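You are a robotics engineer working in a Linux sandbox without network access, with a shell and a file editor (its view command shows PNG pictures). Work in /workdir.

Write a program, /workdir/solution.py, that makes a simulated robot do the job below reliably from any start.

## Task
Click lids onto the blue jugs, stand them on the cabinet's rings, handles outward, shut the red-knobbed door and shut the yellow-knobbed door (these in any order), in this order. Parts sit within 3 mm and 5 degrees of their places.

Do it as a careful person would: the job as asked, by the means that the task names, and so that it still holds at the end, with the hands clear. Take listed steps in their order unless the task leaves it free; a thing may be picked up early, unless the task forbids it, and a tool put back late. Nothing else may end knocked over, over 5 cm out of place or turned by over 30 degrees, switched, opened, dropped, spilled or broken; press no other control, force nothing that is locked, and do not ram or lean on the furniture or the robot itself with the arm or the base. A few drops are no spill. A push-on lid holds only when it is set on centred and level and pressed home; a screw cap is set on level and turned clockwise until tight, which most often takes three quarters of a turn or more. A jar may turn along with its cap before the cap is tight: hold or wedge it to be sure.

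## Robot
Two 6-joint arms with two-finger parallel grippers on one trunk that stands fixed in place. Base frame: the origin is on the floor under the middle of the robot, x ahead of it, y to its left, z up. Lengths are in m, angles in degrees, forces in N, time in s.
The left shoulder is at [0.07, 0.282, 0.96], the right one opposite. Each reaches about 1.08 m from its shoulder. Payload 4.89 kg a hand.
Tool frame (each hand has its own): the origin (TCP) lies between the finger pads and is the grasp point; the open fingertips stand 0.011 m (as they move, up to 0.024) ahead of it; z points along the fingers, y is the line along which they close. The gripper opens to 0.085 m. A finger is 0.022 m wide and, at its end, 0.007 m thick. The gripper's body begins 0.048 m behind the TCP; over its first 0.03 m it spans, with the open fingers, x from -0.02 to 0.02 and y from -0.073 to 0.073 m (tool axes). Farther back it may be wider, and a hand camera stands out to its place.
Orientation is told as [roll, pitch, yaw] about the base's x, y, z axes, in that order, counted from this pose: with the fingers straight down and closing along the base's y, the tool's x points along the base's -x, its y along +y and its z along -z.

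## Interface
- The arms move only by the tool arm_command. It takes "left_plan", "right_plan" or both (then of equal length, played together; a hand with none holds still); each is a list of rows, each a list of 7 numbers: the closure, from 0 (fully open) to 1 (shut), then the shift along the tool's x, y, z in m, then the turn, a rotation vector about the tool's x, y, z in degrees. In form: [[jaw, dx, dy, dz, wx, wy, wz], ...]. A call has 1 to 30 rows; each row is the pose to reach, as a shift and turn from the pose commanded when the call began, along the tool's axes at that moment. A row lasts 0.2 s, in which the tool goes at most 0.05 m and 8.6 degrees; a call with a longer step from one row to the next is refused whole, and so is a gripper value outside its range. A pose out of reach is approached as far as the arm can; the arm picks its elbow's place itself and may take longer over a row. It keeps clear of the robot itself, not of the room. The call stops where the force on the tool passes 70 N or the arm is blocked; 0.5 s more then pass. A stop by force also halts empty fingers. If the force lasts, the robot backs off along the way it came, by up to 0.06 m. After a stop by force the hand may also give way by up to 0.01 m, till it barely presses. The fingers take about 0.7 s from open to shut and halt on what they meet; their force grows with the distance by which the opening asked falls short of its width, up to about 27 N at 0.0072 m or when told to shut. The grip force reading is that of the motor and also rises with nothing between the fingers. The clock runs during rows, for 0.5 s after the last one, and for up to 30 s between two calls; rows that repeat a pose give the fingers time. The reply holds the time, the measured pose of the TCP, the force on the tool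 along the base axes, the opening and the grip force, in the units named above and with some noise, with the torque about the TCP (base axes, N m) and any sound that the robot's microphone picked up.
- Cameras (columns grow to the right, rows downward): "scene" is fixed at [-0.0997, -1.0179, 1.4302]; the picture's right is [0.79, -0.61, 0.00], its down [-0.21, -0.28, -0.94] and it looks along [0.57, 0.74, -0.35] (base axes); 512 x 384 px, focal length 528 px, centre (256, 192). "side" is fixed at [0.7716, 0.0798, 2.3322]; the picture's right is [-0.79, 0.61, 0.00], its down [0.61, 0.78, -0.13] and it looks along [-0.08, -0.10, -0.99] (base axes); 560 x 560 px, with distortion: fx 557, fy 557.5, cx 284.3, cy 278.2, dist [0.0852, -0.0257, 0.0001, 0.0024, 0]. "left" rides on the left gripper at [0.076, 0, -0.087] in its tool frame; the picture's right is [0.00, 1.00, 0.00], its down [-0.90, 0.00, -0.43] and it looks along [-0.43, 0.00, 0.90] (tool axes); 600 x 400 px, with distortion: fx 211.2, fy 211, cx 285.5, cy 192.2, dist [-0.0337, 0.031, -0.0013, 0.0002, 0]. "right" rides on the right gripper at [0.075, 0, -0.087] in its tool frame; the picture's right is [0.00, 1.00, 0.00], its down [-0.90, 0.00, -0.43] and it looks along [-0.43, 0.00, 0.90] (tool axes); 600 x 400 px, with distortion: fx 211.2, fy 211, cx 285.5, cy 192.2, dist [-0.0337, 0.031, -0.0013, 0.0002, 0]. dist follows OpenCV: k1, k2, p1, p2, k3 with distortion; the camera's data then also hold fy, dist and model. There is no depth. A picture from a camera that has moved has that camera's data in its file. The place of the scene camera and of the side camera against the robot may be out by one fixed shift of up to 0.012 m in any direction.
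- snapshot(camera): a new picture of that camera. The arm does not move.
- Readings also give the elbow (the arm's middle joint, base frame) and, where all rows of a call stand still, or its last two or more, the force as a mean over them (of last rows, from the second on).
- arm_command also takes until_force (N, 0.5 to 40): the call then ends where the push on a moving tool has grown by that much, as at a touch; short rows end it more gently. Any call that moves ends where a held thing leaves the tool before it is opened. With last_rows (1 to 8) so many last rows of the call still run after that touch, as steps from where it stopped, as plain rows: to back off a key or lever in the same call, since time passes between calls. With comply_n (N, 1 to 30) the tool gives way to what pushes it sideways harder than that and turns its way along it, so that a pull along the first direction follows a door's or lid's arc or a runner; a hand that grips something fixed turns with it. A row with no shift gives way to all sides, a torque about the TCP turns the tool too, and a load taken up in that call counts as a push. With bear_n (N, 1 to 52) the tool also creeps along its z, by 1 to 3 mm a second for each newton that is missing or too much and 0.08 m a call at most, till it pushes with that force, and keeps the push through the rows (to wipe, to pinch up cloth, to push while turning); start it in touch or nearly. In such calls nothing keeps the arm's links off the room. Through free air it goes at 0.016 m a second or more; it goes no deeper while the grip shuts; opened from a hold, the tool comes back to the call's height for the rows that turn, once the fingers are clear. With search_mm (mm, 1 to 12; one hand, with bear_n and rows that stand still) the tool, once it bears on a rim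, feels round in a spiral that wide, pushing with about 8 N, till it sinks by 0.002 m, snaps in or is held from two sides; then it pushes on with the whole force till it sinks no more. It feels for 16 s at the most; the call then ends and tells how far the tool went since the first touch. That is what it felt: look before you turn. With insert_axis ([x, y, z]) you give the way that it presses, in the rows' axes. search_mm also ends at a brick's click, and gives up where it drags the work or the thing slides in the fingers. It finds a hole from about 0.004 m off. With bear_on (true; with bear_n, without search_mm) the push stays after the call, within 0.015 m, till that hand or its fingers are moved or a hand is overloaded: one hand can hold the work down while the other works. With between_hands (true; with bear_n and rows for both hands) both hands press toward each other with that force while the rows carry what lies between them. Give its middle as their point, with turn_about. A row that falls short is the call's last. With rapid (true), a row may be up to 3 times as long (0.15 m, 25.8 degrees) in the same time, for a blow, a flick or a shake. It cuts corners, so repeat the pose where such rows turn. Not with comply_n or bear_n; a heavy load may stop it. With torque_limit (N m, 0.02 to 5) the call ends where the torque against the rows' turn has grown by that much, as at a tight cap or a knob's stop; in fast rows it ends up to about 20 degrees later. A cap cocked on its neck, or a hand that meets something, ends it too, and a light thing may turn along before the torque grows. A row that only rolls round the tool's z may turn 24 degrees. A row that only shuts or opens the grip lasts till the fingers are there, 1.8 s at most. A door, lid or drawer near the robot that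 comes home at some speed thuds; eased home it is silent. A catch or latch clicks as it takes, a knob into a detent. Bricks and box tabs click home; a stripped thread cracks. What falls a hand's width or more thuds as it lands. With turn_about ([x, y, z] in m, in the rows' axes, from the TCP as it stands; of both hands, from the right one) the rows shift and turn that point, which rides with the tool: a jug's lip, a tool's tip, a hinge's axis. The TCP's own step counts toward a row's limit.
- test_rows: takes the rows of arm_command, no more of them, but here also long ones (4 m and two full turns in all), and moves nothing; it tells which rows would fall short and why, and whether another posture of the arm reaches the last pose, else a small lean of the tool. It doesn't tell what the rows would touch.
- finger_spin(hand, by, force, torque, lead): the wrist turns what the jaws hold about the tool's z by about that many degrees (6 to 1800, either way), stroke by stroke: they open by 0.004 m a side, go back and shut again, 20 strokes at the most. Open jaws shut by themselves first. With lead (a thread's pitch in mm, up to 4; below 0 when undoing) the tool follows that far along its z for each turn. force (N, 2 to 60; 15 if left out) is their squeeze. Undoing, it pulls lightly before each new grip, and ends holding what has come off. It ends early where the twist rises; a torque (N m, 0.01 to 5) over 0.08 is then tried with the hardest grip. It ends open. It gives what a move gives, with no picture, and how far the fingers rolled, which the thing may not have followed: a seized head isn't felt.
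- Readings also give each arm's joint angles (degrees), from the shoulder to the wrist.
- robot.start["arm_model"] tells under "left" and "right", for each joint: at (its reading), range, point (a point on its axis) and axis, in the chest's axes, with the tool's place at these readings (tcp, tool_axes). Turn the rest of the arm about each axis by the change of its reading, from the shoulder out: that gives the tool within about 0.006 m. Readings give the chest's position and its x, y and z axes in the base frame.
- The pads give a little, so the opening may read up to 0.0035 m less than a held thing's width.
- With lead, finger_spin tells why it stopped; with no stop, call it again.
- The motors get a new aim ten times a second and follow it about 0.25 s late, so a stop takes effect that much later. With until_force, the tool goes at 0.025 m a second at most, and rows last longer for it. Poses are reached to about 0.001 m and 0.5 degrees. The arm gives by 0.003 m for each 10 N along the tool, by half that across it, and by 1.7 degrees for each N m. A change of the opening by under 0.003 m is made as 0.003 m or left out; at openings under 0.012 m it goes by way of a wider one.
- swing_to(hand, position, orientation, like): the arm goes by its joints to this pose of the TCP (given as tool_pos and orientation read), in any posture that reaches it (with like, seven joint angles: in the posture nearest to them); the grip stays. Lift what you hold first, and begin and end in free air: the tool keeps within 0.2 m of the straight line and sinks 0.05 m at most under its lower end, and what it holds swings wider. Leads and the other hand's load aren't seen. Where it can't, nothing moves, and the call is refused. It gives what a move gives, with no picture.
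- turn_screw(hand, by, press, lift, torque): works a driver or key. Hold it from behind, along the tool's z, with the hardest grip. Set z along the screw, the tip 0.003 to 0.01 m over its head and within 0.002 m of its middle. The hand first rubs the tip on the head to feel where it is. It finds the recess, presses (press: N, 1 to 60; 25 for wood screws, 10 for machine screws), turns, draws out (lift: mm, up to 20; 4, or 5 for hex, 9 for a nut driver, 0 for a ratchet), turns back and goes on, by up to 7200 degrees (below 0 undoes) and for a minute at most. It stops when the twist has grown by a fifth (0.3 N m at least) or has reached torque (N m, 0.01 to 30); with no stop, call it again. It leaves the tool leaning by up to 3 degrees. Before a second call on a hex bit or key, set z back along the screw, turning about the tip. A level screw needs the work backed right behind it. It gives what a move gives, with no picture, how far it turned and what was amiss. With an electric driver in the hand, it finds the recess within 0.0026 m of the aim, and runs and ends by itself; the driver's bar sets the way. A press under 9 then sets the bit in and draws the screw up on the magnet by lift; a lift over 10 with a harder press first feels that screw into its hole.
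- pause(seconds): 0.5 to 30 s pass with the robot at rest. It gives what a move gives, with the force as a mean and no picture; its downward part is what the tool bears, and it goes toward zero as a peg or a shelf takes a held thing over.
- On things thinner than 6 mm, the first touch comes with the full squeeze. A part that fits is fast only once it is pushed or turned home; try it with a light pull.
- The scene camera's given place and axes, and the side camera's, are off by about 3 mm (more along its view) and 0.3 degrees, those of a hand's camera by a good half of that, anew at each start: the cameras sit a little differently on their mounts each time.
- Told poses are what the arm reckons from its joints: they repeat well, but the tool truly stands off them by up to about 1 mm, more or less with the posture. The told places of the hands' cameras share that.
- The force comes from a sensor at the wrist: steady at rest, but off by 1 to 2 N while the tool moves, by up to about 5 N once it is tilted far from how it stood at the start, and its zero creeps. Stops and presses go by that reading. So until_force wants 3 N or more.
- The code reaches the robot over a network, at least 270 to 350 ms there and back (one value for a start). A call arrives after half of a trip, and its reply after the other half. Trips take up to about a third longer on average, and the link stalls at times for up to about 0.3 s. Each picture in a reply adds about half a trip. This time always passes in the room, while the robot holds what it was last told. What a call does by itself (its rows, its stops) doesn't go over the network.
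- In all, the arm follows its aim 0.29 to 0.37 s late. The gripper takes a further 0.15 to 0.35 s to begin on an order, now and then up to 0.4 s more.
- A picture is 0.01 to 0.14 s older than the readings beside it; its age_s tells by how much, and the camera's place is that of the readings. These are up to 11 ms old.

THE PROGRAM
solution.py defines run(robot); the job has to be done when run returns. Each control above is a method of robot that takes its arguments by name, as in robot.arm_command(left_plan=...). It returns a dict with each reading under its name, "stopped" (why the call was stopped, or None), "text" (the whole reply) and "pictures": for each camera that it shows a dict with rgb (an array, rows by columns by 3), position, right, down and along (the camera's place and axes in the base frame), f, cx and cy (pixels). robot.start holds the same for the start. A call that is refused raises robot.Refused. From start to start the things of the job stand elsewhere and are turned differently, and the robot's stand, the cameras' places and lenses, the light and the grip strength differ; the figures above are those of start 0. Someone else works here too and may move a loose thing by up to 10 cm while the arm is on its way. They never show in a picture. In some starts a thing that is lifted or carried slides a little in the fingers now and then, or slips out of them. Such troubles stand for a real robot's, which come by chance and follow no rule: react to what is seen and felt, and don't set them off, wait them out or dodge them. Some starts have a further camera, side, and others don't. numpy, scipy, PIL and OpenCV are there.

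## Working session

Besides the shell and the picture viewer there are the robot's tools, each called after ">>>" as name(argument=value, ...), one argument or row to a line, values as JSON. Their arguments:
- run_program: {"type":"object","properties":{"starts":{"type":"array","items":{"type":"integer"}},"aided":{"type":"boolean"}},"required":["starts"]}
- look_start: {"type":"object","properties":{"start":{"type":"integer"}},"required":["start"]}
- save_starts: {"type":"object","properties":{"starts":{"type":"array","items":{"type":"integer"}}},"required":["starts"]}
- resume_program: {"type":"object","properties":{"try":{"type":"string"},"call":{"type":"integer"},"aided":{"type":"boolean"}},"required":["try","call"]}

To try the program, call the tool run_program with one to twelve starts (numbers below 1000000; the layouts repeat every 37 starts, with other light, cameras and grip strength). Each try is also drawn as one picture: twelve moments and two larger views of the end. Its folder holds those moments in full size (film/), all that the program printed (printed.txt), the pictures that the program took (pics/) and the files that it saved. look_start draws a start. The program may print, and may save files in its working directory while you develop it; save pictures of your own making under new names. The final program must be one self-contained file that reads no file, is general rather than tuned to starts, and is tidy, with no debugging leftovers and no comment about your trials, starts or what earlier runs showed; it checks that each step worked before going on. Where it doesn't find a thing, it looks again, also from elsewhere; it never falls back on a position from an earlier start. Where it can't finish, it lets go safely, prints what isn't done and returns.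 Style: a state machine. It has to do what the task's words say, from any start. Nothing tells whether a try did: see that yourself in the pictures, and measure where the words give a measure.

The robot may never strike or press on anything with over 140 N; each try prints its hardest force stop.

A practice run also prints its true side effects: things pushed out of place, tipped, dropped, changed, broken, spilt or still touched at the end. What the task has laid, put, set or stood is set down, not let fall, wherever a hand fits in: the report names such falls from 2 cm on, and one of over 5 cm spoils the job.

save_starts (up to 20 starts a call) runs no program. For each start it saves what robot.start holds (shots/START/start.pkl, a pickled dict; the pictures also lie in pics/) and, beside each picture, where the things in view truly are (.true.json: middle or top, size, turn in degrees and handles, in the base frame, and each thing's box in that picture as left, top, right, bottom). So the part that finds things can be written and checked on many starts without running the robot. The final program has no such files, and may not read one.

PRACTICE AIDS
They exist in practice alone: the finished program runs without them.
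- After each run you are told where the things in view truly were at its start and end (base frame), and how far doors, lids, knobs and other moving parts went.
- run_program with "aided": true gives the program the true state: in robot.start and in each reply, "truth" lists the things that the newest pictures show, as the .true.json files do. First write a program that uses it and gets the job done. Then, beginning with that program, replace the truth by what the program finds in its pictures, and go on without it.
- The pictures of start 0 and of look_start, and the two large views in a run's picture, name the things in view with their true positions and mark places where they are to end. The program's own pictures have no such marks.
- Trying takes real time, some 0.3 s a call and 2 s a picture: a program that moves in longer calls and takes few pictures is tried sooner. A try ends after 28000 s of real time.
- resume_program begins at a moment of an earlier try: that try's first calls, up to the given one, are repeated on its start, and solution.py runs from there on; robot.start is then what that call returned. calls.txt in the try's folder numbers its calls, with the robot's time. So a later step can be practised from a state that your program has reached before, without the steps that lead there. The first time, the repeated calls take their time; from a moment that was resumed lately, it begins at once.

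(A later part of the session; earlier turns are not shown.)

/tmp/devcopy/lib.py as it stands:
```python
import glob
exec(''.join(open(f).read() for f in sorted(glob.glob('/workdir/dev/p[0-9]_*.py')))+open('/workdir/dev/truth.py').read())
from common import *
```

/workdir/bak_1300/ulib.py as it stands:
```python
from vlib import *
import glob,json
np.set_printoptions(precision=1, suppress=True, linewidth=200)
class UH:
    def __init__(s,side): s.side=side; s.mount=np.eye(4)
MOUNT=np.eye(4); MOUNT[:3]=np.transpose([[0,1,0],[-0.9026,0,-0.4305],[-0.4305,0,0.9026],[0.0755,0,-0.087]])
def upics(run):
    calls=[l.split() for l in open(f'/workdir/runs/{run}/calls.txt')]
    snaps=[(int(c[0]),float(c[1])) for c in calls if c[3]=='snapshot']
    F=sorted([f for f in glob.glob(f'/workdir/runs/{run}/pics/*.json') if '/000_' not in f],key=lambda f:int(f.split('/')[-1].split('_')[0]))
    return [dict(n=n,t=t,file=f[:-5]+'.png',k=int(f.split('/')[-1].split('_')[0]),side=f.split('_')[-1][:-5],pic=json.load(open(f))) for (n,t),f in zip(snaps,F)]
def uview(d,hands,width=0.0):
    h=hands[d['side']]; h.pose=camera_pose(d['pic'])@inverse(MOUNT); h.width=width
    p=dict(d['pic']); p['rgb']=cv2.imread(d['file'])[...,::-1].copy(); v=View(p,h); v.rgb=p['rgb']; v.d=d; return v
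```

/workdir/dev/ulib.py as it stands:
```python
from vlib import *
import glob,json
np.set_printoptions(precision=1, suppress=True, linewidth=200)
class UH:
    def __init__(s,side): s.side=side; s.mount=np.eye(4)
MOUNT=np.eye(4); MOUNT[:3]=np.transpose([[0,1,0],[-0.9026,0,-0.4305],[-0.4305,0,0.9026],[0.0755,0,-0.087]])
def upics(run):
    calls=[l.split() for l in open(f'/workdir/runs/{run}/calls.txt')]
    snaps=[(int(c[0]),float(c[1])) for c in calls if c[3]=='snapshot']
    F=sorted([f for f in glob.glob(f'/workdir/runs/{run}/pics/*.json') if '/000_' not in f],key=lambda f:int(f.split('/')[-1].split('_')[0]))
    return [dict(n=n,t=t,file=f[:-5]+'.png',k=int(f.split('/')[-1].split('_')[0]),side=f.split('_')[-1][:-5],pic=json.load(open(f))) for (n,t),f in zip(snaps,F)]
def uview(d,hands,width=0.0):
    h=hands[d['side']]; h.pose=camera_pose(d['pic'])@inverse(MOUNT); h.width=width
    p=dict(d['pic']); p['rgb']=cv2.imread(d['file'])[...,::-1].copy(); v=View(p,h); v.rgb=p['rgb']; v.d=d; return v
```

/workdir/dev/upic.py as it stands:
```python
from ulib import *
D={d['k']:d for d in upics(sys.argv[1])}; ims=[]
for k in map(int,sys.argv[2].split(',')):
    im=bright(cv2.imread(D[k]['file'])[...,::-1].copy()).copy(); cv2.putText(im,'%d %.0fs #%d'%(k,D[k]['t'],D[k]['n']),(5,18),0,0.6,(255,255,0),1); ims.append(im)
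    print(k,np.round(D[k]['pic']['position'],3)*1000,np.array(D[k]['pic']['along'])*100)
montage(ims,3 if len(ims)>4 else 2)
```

```bash
cd /workdir; grep -n "moved from between" -B45 -A25 solution.py | sed -n 1,160p
```

```text
2137-        self.tries['move'] += 1
2138-        if self.tries['move'] > self.MOST_MOVES:
2139-            return self.finish
2140-        self.move = self.planner.next_move()
2141-        if self.move is None:
2142-            self.tries['stuck'] += 1
2143-            if self.tries['stuck'] > self.MOST_STUCK:
2144-                return self.finish
2145-            if self.tries['stuck'] % 3 != 1:
2146-                self.move = self.planner.clearing_move()
2147-        if self.move is None:
2148-            raise Trouble('no move is left that would help')
2149-        return self.approach if self.move.door is None else self.make_way
2150-
2151-    def make_way(self):
2152-        """Swings a door away from the thing that is to be taken."""
2153-        self.leave_door_at(*self.move.door)
2154-        return self.approach
2155-
2156-    def approach(self):
2157-        """Finds the thing anew, from above and then from where the fingers start in."""
2158-        hand, thing, grasp = self.move.hand, self.move.thing, self.move.grasp
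2159-        back = grasp.tool @ shift(z=-Planner.WAY_IN)
2160-        hand.grip(grasp.opening)
2161-        views = self.look_from(hand, self.planner.viewpoints(
2162-            hand, thing.middle + circle(0.045, 0.0, 8), 0.27, 14.0, near=thing.pose @ back, without=(thing,)))
2163-        if views:
2164-            self.locate(thing, views)
2165-        self.travel(hand, thing.pose @ back)
2166-        self.locate(thing, views + [self.look(hand)])
2167-        hand.go(thing.pose @ back, 0.1)
2168-        return self.take
2169-
2170-    def take(self):
2171-        hand, thing, grasp = self.move.hand, self.move.thing, self.move.grasp
2172-        expected = thing.pose
2173-        short = hand.feel(expected @ grasp.tool, 6.0)
2174-        askew = short > 0.008
2175-        if askew and (isinstance(thing, Jug) or grasp.kind != 'tab' or short > 0.025):
2176-            raise Trouble('the fingers met something on their way in')
2177-        if askew:
2178-            expected = hand.pose @ inverse(grasp.tool)
2179-        else:
2180-            self.locate(thing, [self.look(hand)])
2181-            if gap(thing.pose, expected)[0] > 0.006:
2182:                raise Trouble('the thing has moved from between the fingers')
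2183-        thing.pose = expected
2184-        hand.grip(0.0)
2185-        if grasp.kind == 'tab' and hand.width > (TAB_WIDTH + TAB_LENGTH) / 2:
2186-            self.let_go()
2187-            thing.turn_tab(90.0)
2188-            return self.choose
2189-        if not grasp.width - 0.006 < hand.width < (TAB_LENGTH if grasp.kind == 'stub' else grasp.width) + 0.006:
2190-            raise Trouble('the fingers did not close on the thing')
2191-        hand.load, hand.held = thing, inverse(hand.pose) @ expected
2192-        thing.left.append(expected)
2193-        for pose in self.planner.way_out(expected):
2194-            hand.go(hand.holding(pose), 0.07)
2195-        if askew:
2196-            raise Trouble('the lid lay askew and needs a new grip')
2197-        self.check_hold()
2198-        return self.carry
2199-
2200-    def carry(self):
2201-        hand, thing, target, onto = self.move.hand, self.move.thing, self.move.target, self.move.onto
2202-        self.travel(hand, hand.holding(self.planner.way_out(target)[-1]))
2203-        self.check_hold()
2204-        if self.planner.prices(hand, thing, [self.true_grasp()], target, (onto,))[0, 0] == np.inf:
2205-            raise Trouble('the load has swung too far in the fingers')
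2206-        if onto is not None:
2207-            return self.seat_lid
```

```bash
cd /workdir; cat runs/038_start338/calls.txt | cut -c1-110 | awk '{print}' | sed -n 1,400p | awk '{printf "%s %s %s %s | ", $1,$2,$4,$5; if (NR%8==0) print ""}' | cut -c1-260; ls runs/038_start338/pics | wc -l
```

```text
1 1.8 arm_command  | 2 5.7 arm_command  | 3 8.2 arm_command  | 4 8.6 snapshot  | 5 11.3 arm_command  | 6 15.0 arm_command  | 7 18.7 arm_command  | 8 19.1 snapshot  | 
9 23.6 arm_command  | 10 30.2 arm_command  | 11 30.6 snapshot  | 12 33.5 arm_command  | 13 33.9 snapshot  | 14 40.7 arm_command  | 15 41.2 snapshot  | 16 47.3 arm_command  | 
17 47.7 snapshot  | 18 51.2 arm_command  | 19 51.6 snapshot  | 20 54.5 arm_command  | 21 54.9 snapshot  | 22 57.6 arm_command  | 23 58.0 snapshot  | 24 61.3 arm_command  | 
25 66.5 arm_command  | 26 66.9 snapshot  | 27 69.9 arm_command  | 28 70.2 snapshot  | 29 72.2 arm_command  | 30 77.1 arm_command  | 31 77.5 snapshot  | 32 81.4 arm_command  | 
33 81.9 snapshot  | 34 85.4 arm_command  | 35 85.8 snapshot  | 36 88.9 arm_command  | 37 89.3 snapshot  | 38 92.0 arm_command  | 39 92.4 snapshot  | 40 118.7 arm_command  | 
41 122.1 arm_command  | 42 125.4 arm_command  | 43 125.8 snapshot  | 44 127.9 arm_command  | 45 128.2 snapshot  | 46 130.1 arm_command  | 47 133.7 arm_command  | 48 134.0 snapshot  | 
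49 136.1 arm_command  | 50 138.2 arm_command  | 51 138.5 snapshot  | 52 144.2 arm_command  | 53 147.3 arm_command  | 54 149.6 arm_command  | 55 150.0 snapshot  | 56 150.7 snapshot  | 
57 153.3 arm_command  | 58 153.7 snapshot  | 59 156.4 arm_command  | 60 156.8 snapshot  | 61 159.1 arm_command  | 62 160.9 arm_command  | 63 166.3 arm_command  | 64 167.8 arm_command  | 
65 169.5 arm_command  | 66 171.3 arm_command  | 67 172.9 arm_command  | 68 174.7 arm_command  | 69 176.3 arm_command  | 70 178.6 arm_command  | 71 179.0 snapshot  | 72 186.7 arm_command  | 
73 193.8 arm_command  | 74 194.2 snapshot  | 75 196.5 arm_command  | 76 196.9 snapshot  | 77 198.8 arm_command  | 78 202.3 arm_command  | 79 202.6 snapshot  | 80 204.9 arm_command  | 
81 207.0 arm_command  | 82 207.5 snapshot  | 83 214.9 arm_command  | 84 216.6 arm_command  | 85 221.3 arm_command  | 86 223.2 arm_command  | 87 223.5 snapshot  | 88 224.2 snapshot  | 
89 226.6 arm_command  | 90 226.9 snapshot  | 91 229.4 arm_command  | 92 229.8 snapshot  | 93 232.0 arm_command  | 94 233.7 arm_command  | 95 239.1 arm_command  | 96 240.6 arm_command  | 
97 242.3 arm_command  | 98 243.9 arm_command  | 99 245.7 arm_command  | 100 247.3 arm_command  | 101 249.1 arm_command  | 102 251.0 arm_command  | 103 253.3 arm_command  | 104 253.8 snapshot  | 
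105 259.6 arm_command  | 106 265.2 arm_command  | 107 266.9 arm_command  | 108 270.9 arm_command  | 109 271.3 snapshot  | 110 274.0 arm_command  | 111 274.4 snapshot  | 112 276.4 arm_command  | 
113 279.9 arm_command  | 114 280.3 snapshot  | 115 283.2 arm_command  | 116 285.3 arm_command  | 117 285.7 snapshot  | 118 288.3 arm_command  | 119 288.8 snapshot  | 120 290.9 arm_command  | 
121 292.6 arm_command  | 122 294.3 arm_command  | 123 297.7 arm_command  | 124 299.6 arm_command  | 125 302.0 arm_command  | 126 302.4 snapshot  | 127 307.9 arm_command  | 128 314.1 arm_command  | 
129 315.9 arm_command  | 130 316.3 snapshot  | 131 319.6 arm_command  | 132 321.3 arm_command  | 133 321.7 snapshot  | 134 323.6 arm_command  | 135 327.1 arm_command  | 136 327.5 snapshot  | 
137 329.6 arm_command  | 138 331.7 arm_command  | 139 332.3 snapshot  | 140 337.4 arm_command  | 141 340.3 arm_command  | 142 345.3 arm_command  | 143 345.8 snapshot  | 144 346.4 snapshot  | 
145 349.0 arm_command  | 146 349.4 snapshot  | 147 352.0 arm_command  | 148 352.4 snapshot  | 149 354.6 arm_command  | 150 356.2 arm_command  | 151 357.9 arm_command  | 152 363.3 arm_command  | 
153 364.9 arm_command  | 154 366.5 arm_command  | 155 368.2 arm_command  | 156 370.0 arm_command  | 157 371.7 arm_command  | 158 373.4 arm_command  | 159 375.2 arm_command  | 160 377.5 arm_command  | 
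161 377.9 snapshot  | 162 380.5 arm_command  | 163 385.1 arm_command  | 164 389.5 arm_command  | 165 391.2 arm_command  | 166 395.4 arm_command  | 167 397.0 arm_command  | 168 397.4 snapshot  | 
169 399.2 arm_command  | 170 399.7 snapshot  | 171 401.6 arm_command  | 172 405.1 arm_command  | 173 405.4 snapshot  | 174 408.4 arm_command  | 175 410.5 arm_command  | 176 410.9 snapshot  | 
177 416.9 arm_command  | 178 421.1 arm_command  | 179 424.8 arm_command  | 180 425.1 snapshot  | 181 427.2 arm_command  | 182 428.9 arm_command  | 183 430.6 arm_command  | 184 434.2 arm_command  | 
185 435.9 arm_command  | 186 438.1 arm_command  | 187 438.5 snapshot  | 188 440.9 arm_command  | 189 442.7 arm_command  | 190 448.1 arm_command  | 191 449.8 arm_command  | 192 455.6 arm_command  | 
193 456.1 snapshot  | 194 460.1 arm_command  | 195 461.9 arm_command  | 196 462.3 snapshot  | 197 464.3 arm_command  | 198 467.8 arm_command  | 199 468.2 snapshot  | 200 470.3 arm_command  | 
201 472.4 arm_command  | 202 474.1 arm_command  | 203 474.4 snapshot  | 204 478.4 arm_command  | 205 478.9 snapshot  | 206 480.8 arm_command  | 207 487.9 arm_command  | 208 489.8 arm_command  | 
209 490.2 snapshot  | 210 492.4 arm_command  | 211 494.1 arm_command  | 212 495.7 arm_command  | 213 499.1 arm_command  | 214 500.8 arm_command  | 215 501.2 snapshot  | 216 504.3 arm_command  | 
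217 506.2 arm_command  | 218 508.1 arm_command  | 219 508.5 snapshot  | 220 511.2 arm_command  | 221 511.6 snapshot  | 222 517.5 arm_command  | 223 521.4 arm_command  | 224 523.1 arm_command  | 
225 527.8 arm_command  | 226 528.2 snapshot  | 227 530.1 arm_command  | 228 530.5 snapshot  | 229 532.5 arm_command  | 230 536.0 arm_command  | 231 536.5 snapshot  | 232 538.6 arm_command  | 
233 540.7 arm_command  | 234 541.1 snapshot  | 235 545.7 arm_command  | 236 550.0 arm_command  | 237 550.4 snapshot  | 238 552.4 arm_command  | 239 554.1 arm_command  | 240 557.8 arm_command  | 
241 559.5 arm_command  | 242 561.8 arm_command  | 243 562.3 snapshot  | 244 565.0 arm_command  | 245 570.4 arm_command  | 246 570.8 snapshot  | 247 574.9 arm_command  | 248 576.5 arm_command  | 
249 576.8 snapshot  | 250 578.8 arm_command  | 251 582.2 arm_command  | 252 582.6 snapshot  | 253 584.7 arm_command  | 254 586.8 arm_command  | 255 587.2 snapshot  | 256 592.5 arm_command  | 
257 596.1 arm_command  | 258 599.8 arm_command  | 259 600.1 snapshot  | 260 602.1 arm_command  | 261 609.2 arm_command  | 262 611.2 arm_command  | 263 611.7 snapshot  | 264 613.7 arm_command  | 
265 615.4 arm_command  | 266 618.7 arm_command  | 267 620.4 arm_command  | 268 620.8 snapshot  | 269 623.1 arm_command  | 270 625.0 arm_command  | 271 626.7 arm_command  | 272 627.1 snapshot  | 
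273 629.7 arm_command  | 274 630.2 snapshot  | 275 638.0 arm_command  | 276 639.7 arm_command  | 277 643.4 arm_command  | 278 643.9 snapshot  | 279 645.8 arm_command  | 280 646.2 snapshot  | 
281 648.1 arm_command  | 282 651.6 arm_command  | 283 652.0 snapshot  | 284 654.1 arm_command  | 285 656.1 arm_command  | 286 656.5 snapshot  | 287 664.0 arm_command  | 288 664.4 snapshot  | 
289 666.5 arm_command  | 290 668.2 arm_command  | 291 671.8 arm_command  | 292 673.4 arm_command  | 293 675.7 arm_command  | 294 676.0 snapshot  | 295 683.4 arm_command  | 296 687.9 arm_command  | 
297 692.4 arm_command  | 298 694.1 arm_command  | 299 694.5 snapshot  | 300 698.6 arm_command  | 301 700.2 arm_command  | 302 700.6 snapshot  | 303 702.7 arm_command  | 304 706.1 arm_command  | 
305 706.5 snapshot  | 306 710.1 arm_command  | 307 714.4 arm_command  | 308 718.6 arm_command  | 309 720.4 arm_command  | 310 722.2 arm_command  | 311 728.1 arm_command  | 312 728.6 snapshot  | 
313 732.1 arm_command  | 314 732.5 snapshot  | 315 735.5 arm_command  | 316 736.0 snapshot  | 317 739.1 arm_command  | 318 739.5 snapshot  | 319 741.6 arm_command  | 320 744.2 arm_command  | 
321 748.7 arm_command  | 322 749.1 snapshot  | 323 752.6 arm_command  | 324 753.0 snapshot  | 325 756.1 arm_command  | 326 756.6 snapshot  | 327 759.3 arm_command  | 328 759.7 snapshot  | 
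329 780.6 arm_command  | 330 786.0 arm_command  | 331 791.0 arm_command  | 332 791.3 snapshot  | 333 795.3 arm_command  | 334 797.0 arm_command  | 335 797.4 snapshot  | 336 799.4 arm_command  | 
337 802.8 arm_command  | 338 803.2 snapshot  | 339 806.8 arm_command  | 340 811.1 arm_command  | 341 815.4 arm_command  | 342 817.2 arm_command  | 343 823.3 arm_command  | 344 823.8 snapshot  | 
345 827.4 arm_command  | 346 827.8 snapshot  | 347 830.8 arm_command  | 348 831.1 snapshot  | 349 834.2 arm_command  | 350 834.8 snapshot  | 351 837.0 arm_command  | 352 839.6 arm_command  | 
353 844.1 arm_command  | 354 844.5 snapshot  | 355 848.1 arm_command  | 356 848.6 snapshot  | 357 851.7 arm_command  | 358 852.0 snapshot  | 359 854.9 arm_command  | 360 855.2 snapshot  | 
361 871.5 arm_command  | 362 876.9 arm_command  | 363 881.8 arm_command  | 364 882.1 snapshot  | 365 886.1 arm_command  | 366 887.8 arm_command  | 367 888.2 snapshot  | 368 890.2 arm_command  | 
369 893.6 arm_command  | 370 894.1 snapshot  | 371 897.6 arm_command  | 372 901.9 arm_command  | 373 906.3 arm_command  | 374 907.9 arm_command  | 375 913.8 arm_command  | 376 914.2 snapshot  | 
377 917.8 arm_command  | 378 918.1 snapshot  | 379 921.1 arm_command  | 380 921.5 snapshot  | 381 924.7 arm_command  | 382 925.1 snapshot  | 383 927.1 arm_command  | 384 929.7 arm_command  | 
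385 931.5 arm_command  | 386 936.1 arm_command  | 387 936.5 snapshot  | 388 940.1 arm_command  | 389 940.5 snapshot  | 390 943.7 arm_command  | 391 944.1 snapshot  | 392 946.8 arm_command  | 
393 947.1 snapshot  | 394 966.0 arm_command  | 395 971.5 arm_command  | 396 976.4 arm_command  | 397 976.8 snapshot  | 398 980.9 arm_command  | 399 982.5 arm_command  | 400 982.9 snapshot  | 
292
```

View /workdir/runs/038_start338/film.png

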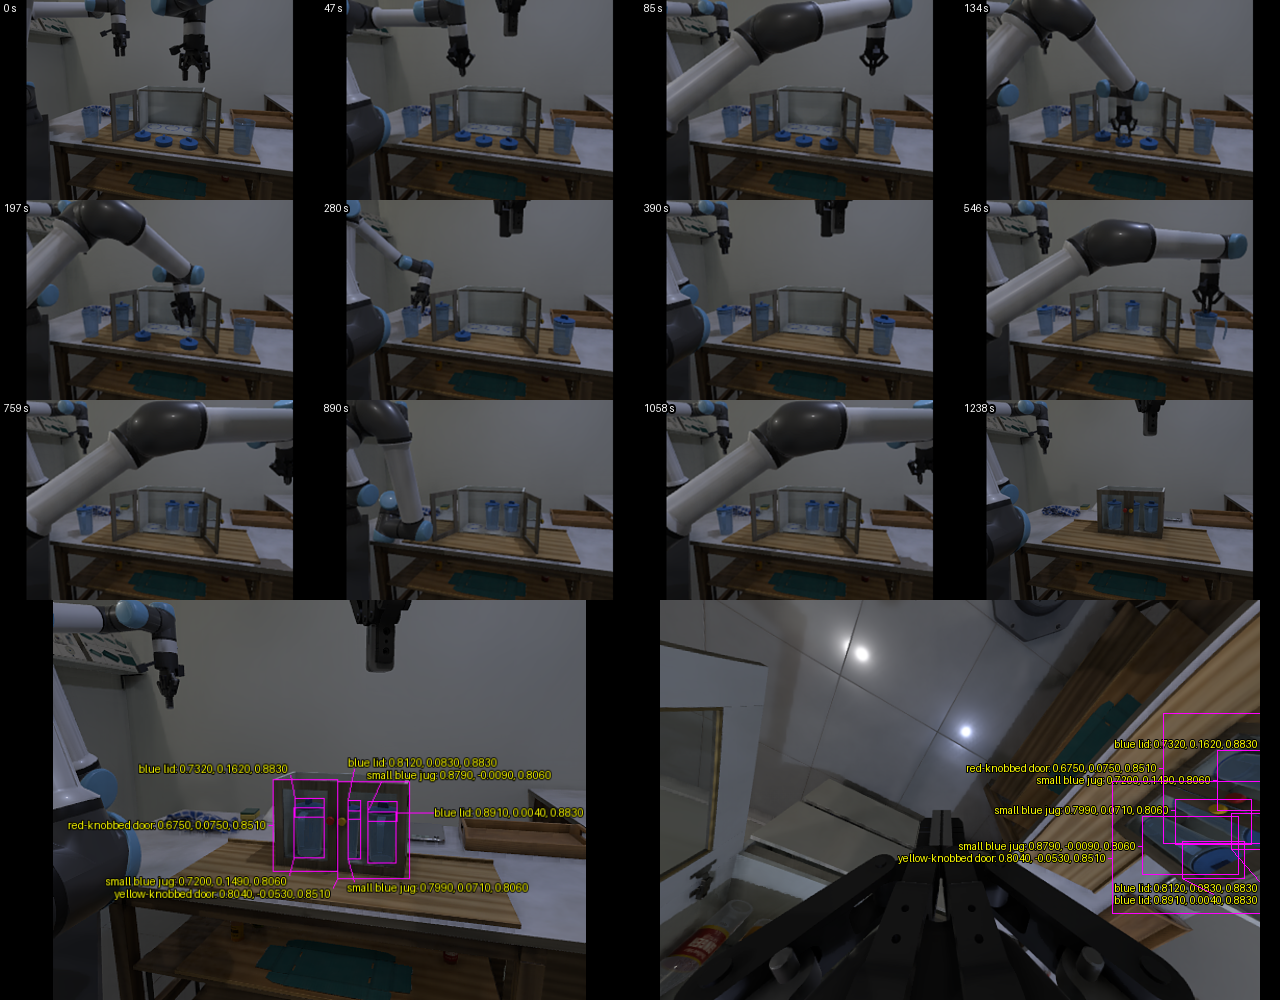

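```bash
cd /workdir/dev; python3 - <<'E'
from ulib import *
for d in upics('038_start338'):
    if d['n']>=295 and d['n']<480: print(d['k'],d['n'],d['t'],d['side'],np.round(d['pic']['position'],3)*1000,np.array(d['pic']['along'])*100)
E
grep -n "def locate" -A40 /workdir/solution.py | head -120
```

```text
343 299 694.5 right [ 339.  257. 1044.] [ 12.1  44.8 -88.6]
346 302 700.6 right [293.  86. 838.] [25.5 96.7  0.8]
349 305 706.5 right [307. 139. 812.] [25.5 96.7  0.8]
357 312 728.6 left [ 468. -148. 1159.] [ 47.2  47.  -74.6]
359 314 732.5 left [ 425.  120. 1160.] [ 47.2  47.  -74.6]
361 316 736.0 left [ 248.  155. 1160.] [ 47.2  47.  -74.6]
363 318 739.5 left [ 268.  387. 1198.] [ 32.7  33.1 -88.5]
367 322 749.1 right [ 581. -261. 1160.] [ 46.6  46.7 -75.1]
369 324 753.0 right [ 850. -303. 1160.] [ 46.6  46.7 -75.1]
371 326 756.6 right [ 825. -541. 1099.] [ 58.1  58.4 -56.7]
374 328 759.7 right [ 912. -460. 1099.] [ 79.6  21.1 -56.8]
378 332 791.3 right [ 338.  257. 1045.] [ 11.8  44.4 -88.8]
381 335 797.4 right [293.  87. 838.] [25.7 96.6  0.8]
385 338 803.2 right [306. 140. 812.] [25.7 96.6  0.8]
391 344 823.8 left [ 468. -148. 1160.] [ 46.8  47.1 -74.8]
393 346 827.8 left [ 424.  120. 1161.] [ 46.9  47.1 -74.7]
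395 348 831.1 left [ 248.  155. 1160.] [ 46.8  47.1 -74.8]
397 350 834.8 left [ 267.  387. 1198.] [ 32.9  32.8 -88.6]
402 354 844.5 right [ 581. -261. 1161.] [ 46.7  46.8 -75. ]
404 356 848.6 right [ 850. -304. 1160.] [ 46.6  46.8 -75.1]
406 358 852.0 right [ 825. -541. 1100.] [ 57.8  58.4 -57. ]
408 360 855.2 right [ 913. -460. 1100.] [ 79.5  21.1 -56.9]
412 364 882.1 right [ 336.  256. 1045.] [ 12.2  44.7 -88.6]
415 367 888.2 right [294.  86. 838.] [24.9 96.9  0.5]
419 370 894.1 right [306. 139. 813.] [25.7 96.6  0.5]
425 376 914.2 left [ 467. -148. 1160.] [ 47.   46.8 -74.8]
427 378 918.1 left [ 424.  120. 1161.] [ 47.   46.8 -74.8]
429 380 921.5 left [ 248.  156. 1160.] [ 47.   46.8 -74.8]
431 382 925.1 left [ 267.  386. 1198.] [ 33.1  33.2 -88.3]
436 387 936.5 right [ 581. -261. 1160.] [ 46.9  46.5 -75. ]
439 389 940.5 right [ 849. -302. 1160.] [ 46.9  46.5 -75.1]
441 391 944.1 right [ 825. -540. 1099.] [ 58.1  58.3 -56.8]
443 393 947.1 right [ 913. -460. 1099.] [ 79.5  21.3 -56.8]
447 397 976.8 right [ 337.  256. 1045.] [ 11.8  44.6 -88.7]
450 400 982.9 right [294.  87. 838.] [25.6 96.7  0.5]
453 403 988.8 right [307. 140. 813.] [25.6 96.7  0.5]
460 409 1009.0 left [ 469. -148. 1162.] [ 46.5  46.6 -75.2]
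462 411 1013.0 left [ 425.  121. 1161.] [ 46.5  46.6 -75.2]
464 413 1016.4 left [ 249.  155. 1161.] [ 46.3  46.9 -75.2]
466 415 1019.9 left [ 268.  387. 1198.] [ 32.6  32.7 -88.7]
470 419 1030.2 right [ 581. -261. 1160.] [ 46.6  46.6 -75.2]
472 421 1034.1 right [ 850. -303. 1160.] [ 46.6  46.6 -75.2]
474 423 1037.7 right [ 824. -540. 1100.] [ 58.   58.3 -56.8]
476 425 1040.8 right [ 912. -460. 1100.] [ 79.6  20.8 -56.8]
481 429 1068.8 right [ 337.  257. 1045.] [ 12.2  44.3 -88.8]
484 432 1075.1 right [293.  87. 838.] [25.1 96.8  0.8]
487 435 1080.9 right [307. 140. 813.] [25.2 96.8  0.8]
490 438 1086.1 right [308. 140. 843.] [25.2 96.8  0.7]
494 442 1099.4 right [484. -85. 854.] [70.5 70.9 -0.1]
498 446 1110.7 right [600.  32. 853.] [71.1 70.3  0.7]
504 451 1120.0 right [604.  33. 835.] [70.5 71.   0.5]
508 455 1127.5 right [601.  30. 835.] [70.4 71.   0.5]
510 457 1130.7 right [562.  -9. 861.] [70.5 71.   0.5]
515 462 1147.1 left [ 798.   69. 1158.] [ 11.6  19.8 -97.3]
520 467 1163.1 right [ 798.   69. 1157.] [  0.4 -23.4 -97.2]
530 476 1199.4 right [ 625.  -82. 1109.] [ 46.7  46.7 -75.1]
1989:    def locate(self, thing, views):
1990-        """Measures where a resting thing is; the newest view has to show it."""
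1991-        screens = self.scene.screens((thing,))
1992-        before, thing.pose = thing.pose, fit_again(views, thing, screens).pose
1993-        if fit_resting(views[-1:], thing, screens, NARROW).support < self.SEEN:
1994-            thing.pose, thing.missed = before, True
1995-            raise Trouble(f'a {thing.name} is not where it was')
1996-
1997-    def read_doors(self, views):
1998-        for colour in DOOR_SIDE:
1999-            angle = door_angle(views, self.scene, colour)
2000-            if angle is not None and (angle > self.AJAR or colour not in self.shut):
2001-                self.scene.doors[colour] = angle
2002-                self.shut.discard(colour)
2003-
2004-    def check_hold(self):
2005-        """Measures how the load lies in the fingers; returns the view."""
2006-        hand, thing, grasp = self.move.hand, self.move.thing, self.move.grasp
2007-        if hand.width < grasp.width - 0.006:
2008-            raise Trouble('the fingers are empty')
2009-        view = self.look(hand)
2010-        found = fit_held(view, thing, self.scene.screens((thing,)))
2011-        if found.support >= self.SEEN:
2012-            thing.pose, hand.held = found.pose, inverse(hand.pose) @ found.pose
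2013-        elif grasp.kind != 'stub':  # pinched at the ends of its tab, a lid is squeezed out of its shape
2014-            raise Trouble('the load is not seen in the fingers')
2015-        distance, angle = gap(grasp.tool, inverse(hand.held))
2016-        has_to_fit = self.move.onto is not None or self.scene.inside(self.move.target[:3, 3])
2017-        if has_to_fit and max(distance / 0.009, angle / 10.0) > 1.0 + 0.5 * thing.failures[hand, grasp.kind]:
2018-            raise Trouble(f'the {thing.name} has shifted in the fingers and needs a new grip')
2019-        return view
2020-
2021-    def true_grasp(self):
2022-        return replace(self.move.grasp, tool=inverse(self.move.hand.held))
2023-
2024-    def lower(self, pose):
2025-        """Lets the load down to a pose until it is borne."""
2026-        hand = self.move.hand
2027-        hand.go(hand.holding(shift(z=0.012) @ pose), 0.08, tolerance=0.0006)
2028-        hand.feel(hand.holding(shift(z=-0.007) @ pose), 3.5, 0.0012)
2029-        if hand.load.pose[2, 3] > pose[2, 3] + 0.008:
```

```bash
cd /workdir/dev; python3 upic.py 038_start338 343,346,349,481,484,487; grep -n "def montage" -A12 vlib.py; grep -n "def fit_again" -B2 -A30 /workdir/solution.py; grep -n "def fit_resting" -A30 /workdir/solution.py; grep -n "^def gap" -A10 /workdir/solution.py
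```

```text
343 [ 339.  257. 1044.] [ 12.1  44.8 -88.6]
346 [293.  86. 838.] [25.5 96.7  0.8]
349 [307. 139. 812.] [25.5 96.7  0.8]
481 [ 337.  257. 1045.] [ 12.2  44.3 -88.8]
484 [293.  87. 838.] [25.1 96.8  0.8]
487 [307. 140. 813.] [25.2 96.8  0.8]
1571-
1572-
1573:def fit_again(views, thing, screens):
1574-    """Fits a resting thing close to its known pose, or farther off where that is clearly better."""
1575-    close, far = (fit_resting(views, thing, screens, reaches) for reaches in (NARROW, WIDE))
1576-    return far if far.support > close.support + 0.02 else close
1577-
1578-
1579-def fit_tumbled(views, thing, screens, reaches=WIDE, shape=None):
1580-    """Fits the pose of a thing that may lean any way."""
1581-    middle = shift(*thing.middle)
1582-    centred = inverse(middle) @ thing.pose
1583-    return fit(views, shape or shape_of(thing), lambda values, _: middle @ nudge(values) @ centred,
1584-               [0.01] * 3 + [0.25] * 3, screens, reaches)
1585-
1586-
1587-def fit_held(view, thing, screens):
1588-    """Fits the pose of a thing in the fingers, in which it may have slid down or swung."""
1589-    twist, swing, swings = 0.015, 0.06, (10.0, -10.0)
1590-    if isinstance(thing, Lid):
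1591-        twist, swing, swings = (0.004, 0.004, ()) if thing.upright else (0.06, swing, swings)
1592-
1593-    def attempt(reaches, slide, swing, sunk=0.0, swung=0.0):
1594-        held = turn(Y, swung) @ inverse(view.tool) @ thing.pose
1595-        return fit([view], shape_of(thing),
1596-                   lambda values, _: shift(z=values[6] - sunk) @ view.tool @ nudge(values[:6]) @ held,
1597-                   (0.0007, 0.001, 0.0007, twist, swing, twist, slide), screens, reaches)
1598-
1599-    slips = [(sunk, 0.0) for sunk in (0.0, 0.006, 0.012)] + [(0.002, swung) for swung in swings]
1600-    still = max((attempt(reaches, 0.0005, 0.004) for reaches in (NARROW, WIDE)), key=lambda found: found.support)
1601-    slipped = max((attempt(WIDE, 0.004, swing, *slip) for slip in slips), key=lambda found: found.support)
1602-    return slipped if slipped.support > still.support + 0.08 else still
1603-
1558:def fit_resting(views, thing, screens, reaches=WIDE, spread=0.008):
1559-    """Fits the pose of a thing that stands or lies about where it is thought to."""
1560-    if tilt_of(thing.pose) > 1.0 or not thing.upright:
1561-        middle = shift(*thing.middle)
1562-        centred = inverse(middle) @ thing.pose
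1563-        return fit(views, shape_of(thing),
1564-                   lambda values, _: middle @ nudge(values[:6]) @ centred @ nudge([0, 0, 0, 0, 0, values[6]]),
1565-                   (spread, spread, 0.002, 0.02, 0.02, 0.1, 0.08), screens, reaches)
1566-    found = fit(views, shape_of(thing), lambda values, _: slid(thing.pose, values),
1567-                (spread, spread, 0.0005, 1e-6 if isinstance(thing, Lid) else 0.1), screens, reaches)
1568-    shows_handle = np.sum(found.points[:, 0] > 0.06) >= 6
1569-    found.pose = slid(thing.pose, found.values * [1, 1, 0, shows_handle])
1570-    return found
1571-
1572-
1573-def fit_again(views, thing, screens):
1574-    """Fits a resting thing close to its known pose, or farther off where that is clearly better."""
1575-    close, far = (fit_resting(views, thing, screens, reaches) for reaches in (NARROW, WIDE))
1576-    return far if far.support > close.support + 0.02 else close
1577-
1578-
1579-def fit_tumbled(views, thing, screens, reaches=WIDE, shape=None):
1580-    """Fits the pose of a thing that may lean any way."""
1581-    middle = shift(*thing.middle)
1582-    centred = inverse(middle) @ thing.pose
1583-    return fit(views, shape or shape_of(thing), lambda values, _: middle @ nudge(values) @ centred,
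1584-               [0.01] * 3 + [0.25] * 3, screens, reaches)
1585-
1586-
1587-def fit_held(view, thing, screens):
1588-    """Fits the pose of a thing in the fingers, in which it may have slid down or swung."""
119:def gap(a, b):
120-    """The distance and the angle between two poses."""
121-    cosine = (np.sum(a[..., :3, :3] * b[..., :3, :3], axis=(-1, -2)) - 1.0) / 2.0
122-    return (np.linalg.norm(a[..., :3, 3] - b[..., :3, 3], axis=-1),
123-            np.degrees(np.arccos(np.clip(cosine, -1.0, 1.0))))
124-
125-
126-def along(a, b, parts):
127-    """The poses at these parts of the straight way from a to b."""
128-    parts = np.asarray(parts)[:, None]
129-    swing = Rotation.from_matrix(a[:3, :3].T @ b[:3, :3]).as_rotvec()
```

```bash
cd /workdir/dev; grep -n "def montage" -A10 *.py | head -20; ls -t /tmp/*.png /workdir/dev/*.png 2>/dev/null | head -3; cat vlib.py | head -80
```

```text
view.py:3:def montage(ims,cols,name='t.png',sc=1):
view.py-4-    ims=[cv2.resize(i,None,fx=sc,fy=sc,interpolation=cv2.INTER_CUBIC if sc>1 else cv2.INTER_AREA) for i in ims]
view.py-5-    H=max(i.shape[0] for i in ims);W=max(i.shape[1] for i in ims); rows=-(-len(ims)//cols)
view.py-6-    M=np.zeros((H*rows,W*cols,3),np.uint8)
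view.py-7-    for k,i in enumerate(ims): M[k//cols*H:k//cols*H+i.shape[0],k%cols*W:k%cols*W+i.shape[1]]=i
view.py-8-    cv2.imwrite('/workdir/dev/'+name,M[...,::-1])
/workdir/dev/t.png
/workdir/dev/t1.png
/workdir/dev/m_side.png
from lib import *
from view import *
import time
class FH:
    def __init__(s,side): s.side=side; s.mount=np.eye(4)
def views_of(run):
    D=pickle.load(open(f'/workdir/runs/{run}/dump.pkl','rb')); H={k:FH(k) for k in('left','right')}; V=[]
    for d in D:
        h=H[d['side']]; h.pose=d['tool']; h.width=d['width']; v=View(d['pic'],h); v.rgb=d['pic']['rgb']; v.tag=d['tag']; v.truth=d.get('truth'); v.d=d; V.append(v)
    return V,H
def start_of(run): return int(run.split('start')[1])
R8=['008_start%d'%n for n in (0,3,8,16,21,28,32,35)]
def bluepic(v): return cv2.cvtColor(np.clip(128+v.blue*400,0,255).astype(np.uint8),cv2.COLOR_GRAY2RGB)
def crop(im,c,r,sc):
    M=np.float32([[sc,0,r*sc-c[0]*sc],[0,sc,r*sc-c[1]*sc]]); return cv2.warpAffine(im,M,(2*r*sc,2*r*sc),flags=cv2.INTER_CUBIC),M
def dots(im,px,M=None,col=(255,0,0),r=1):
    if M is not None: px=px@M[:,:2].T+M[:,2]
    for p in px: cv2.circle(im,tuple(int(round(x*8)) for x in p),r*8,col,-1,cv2.LINE_AA,3)
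np.set_printoptions(precision=2,suppress=True,linewidth=200)
def calibrated(run):
    V,H=views_of(run); s,T=load(start_of(run)); S=truth_scene(T); S2=Scene(S.cabinet.copy(),dict(S.doors))
    calibrate([v for v in V if v.tag in('calib','first','survey')],S2,list(H.values()))
    return V,H,S,S2
def overlay(v,shape,pose,screens=(),r=None,sc=4,f=None,size=450):
    p,n,l=shape.outline(v,pose); seen=v.sees(apply(pose,p),screens); px=v.project(apply(pose,p))
    c=(px.min(0)+px.max(0))/2; r=int(np.ptp(px,axis=0).max()/2+8)
    im,M=crop((f or (lambda v:bright(v.rgb)))(v),c,r,6); k=size/im.shape[0]; im=cv2.resize(im,(size,size),interpolation=cv2.INTER_AREA); M=M*k
    dots(im,px[seen],M); dots(im,px[~seen],M,(255,255,0)); return im
def compare(things,S):
    out=[]; T=S.jugs+S.lids; used=set()
    for t in things:
        m=min(T,key=lambda u:np.linalg.norm(u.middle-t.middle)+(type(u)!=type(t))); d=np.linalg.norm(m.middle-t.middle)*1000
        if d<30: used.add(m)
        out.append('%s%s %.2f d%.1f%s'%('FALSE ' if d>=30 else '','L' if isinstance(t,Lid) else ('J' if t.upright else 'lyJ')+'+'*t.lidded,getattr(t,'support',0),d,'' if isinstance(t,Lid) else ' a%.0f'%gap(m.pose,t.pose)[1]))
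    return ' | '.join(out)+''.join(' MISSING %s%s'%(type(m).__name__,S.local(m.middle)) for m in T if m not in used)
```

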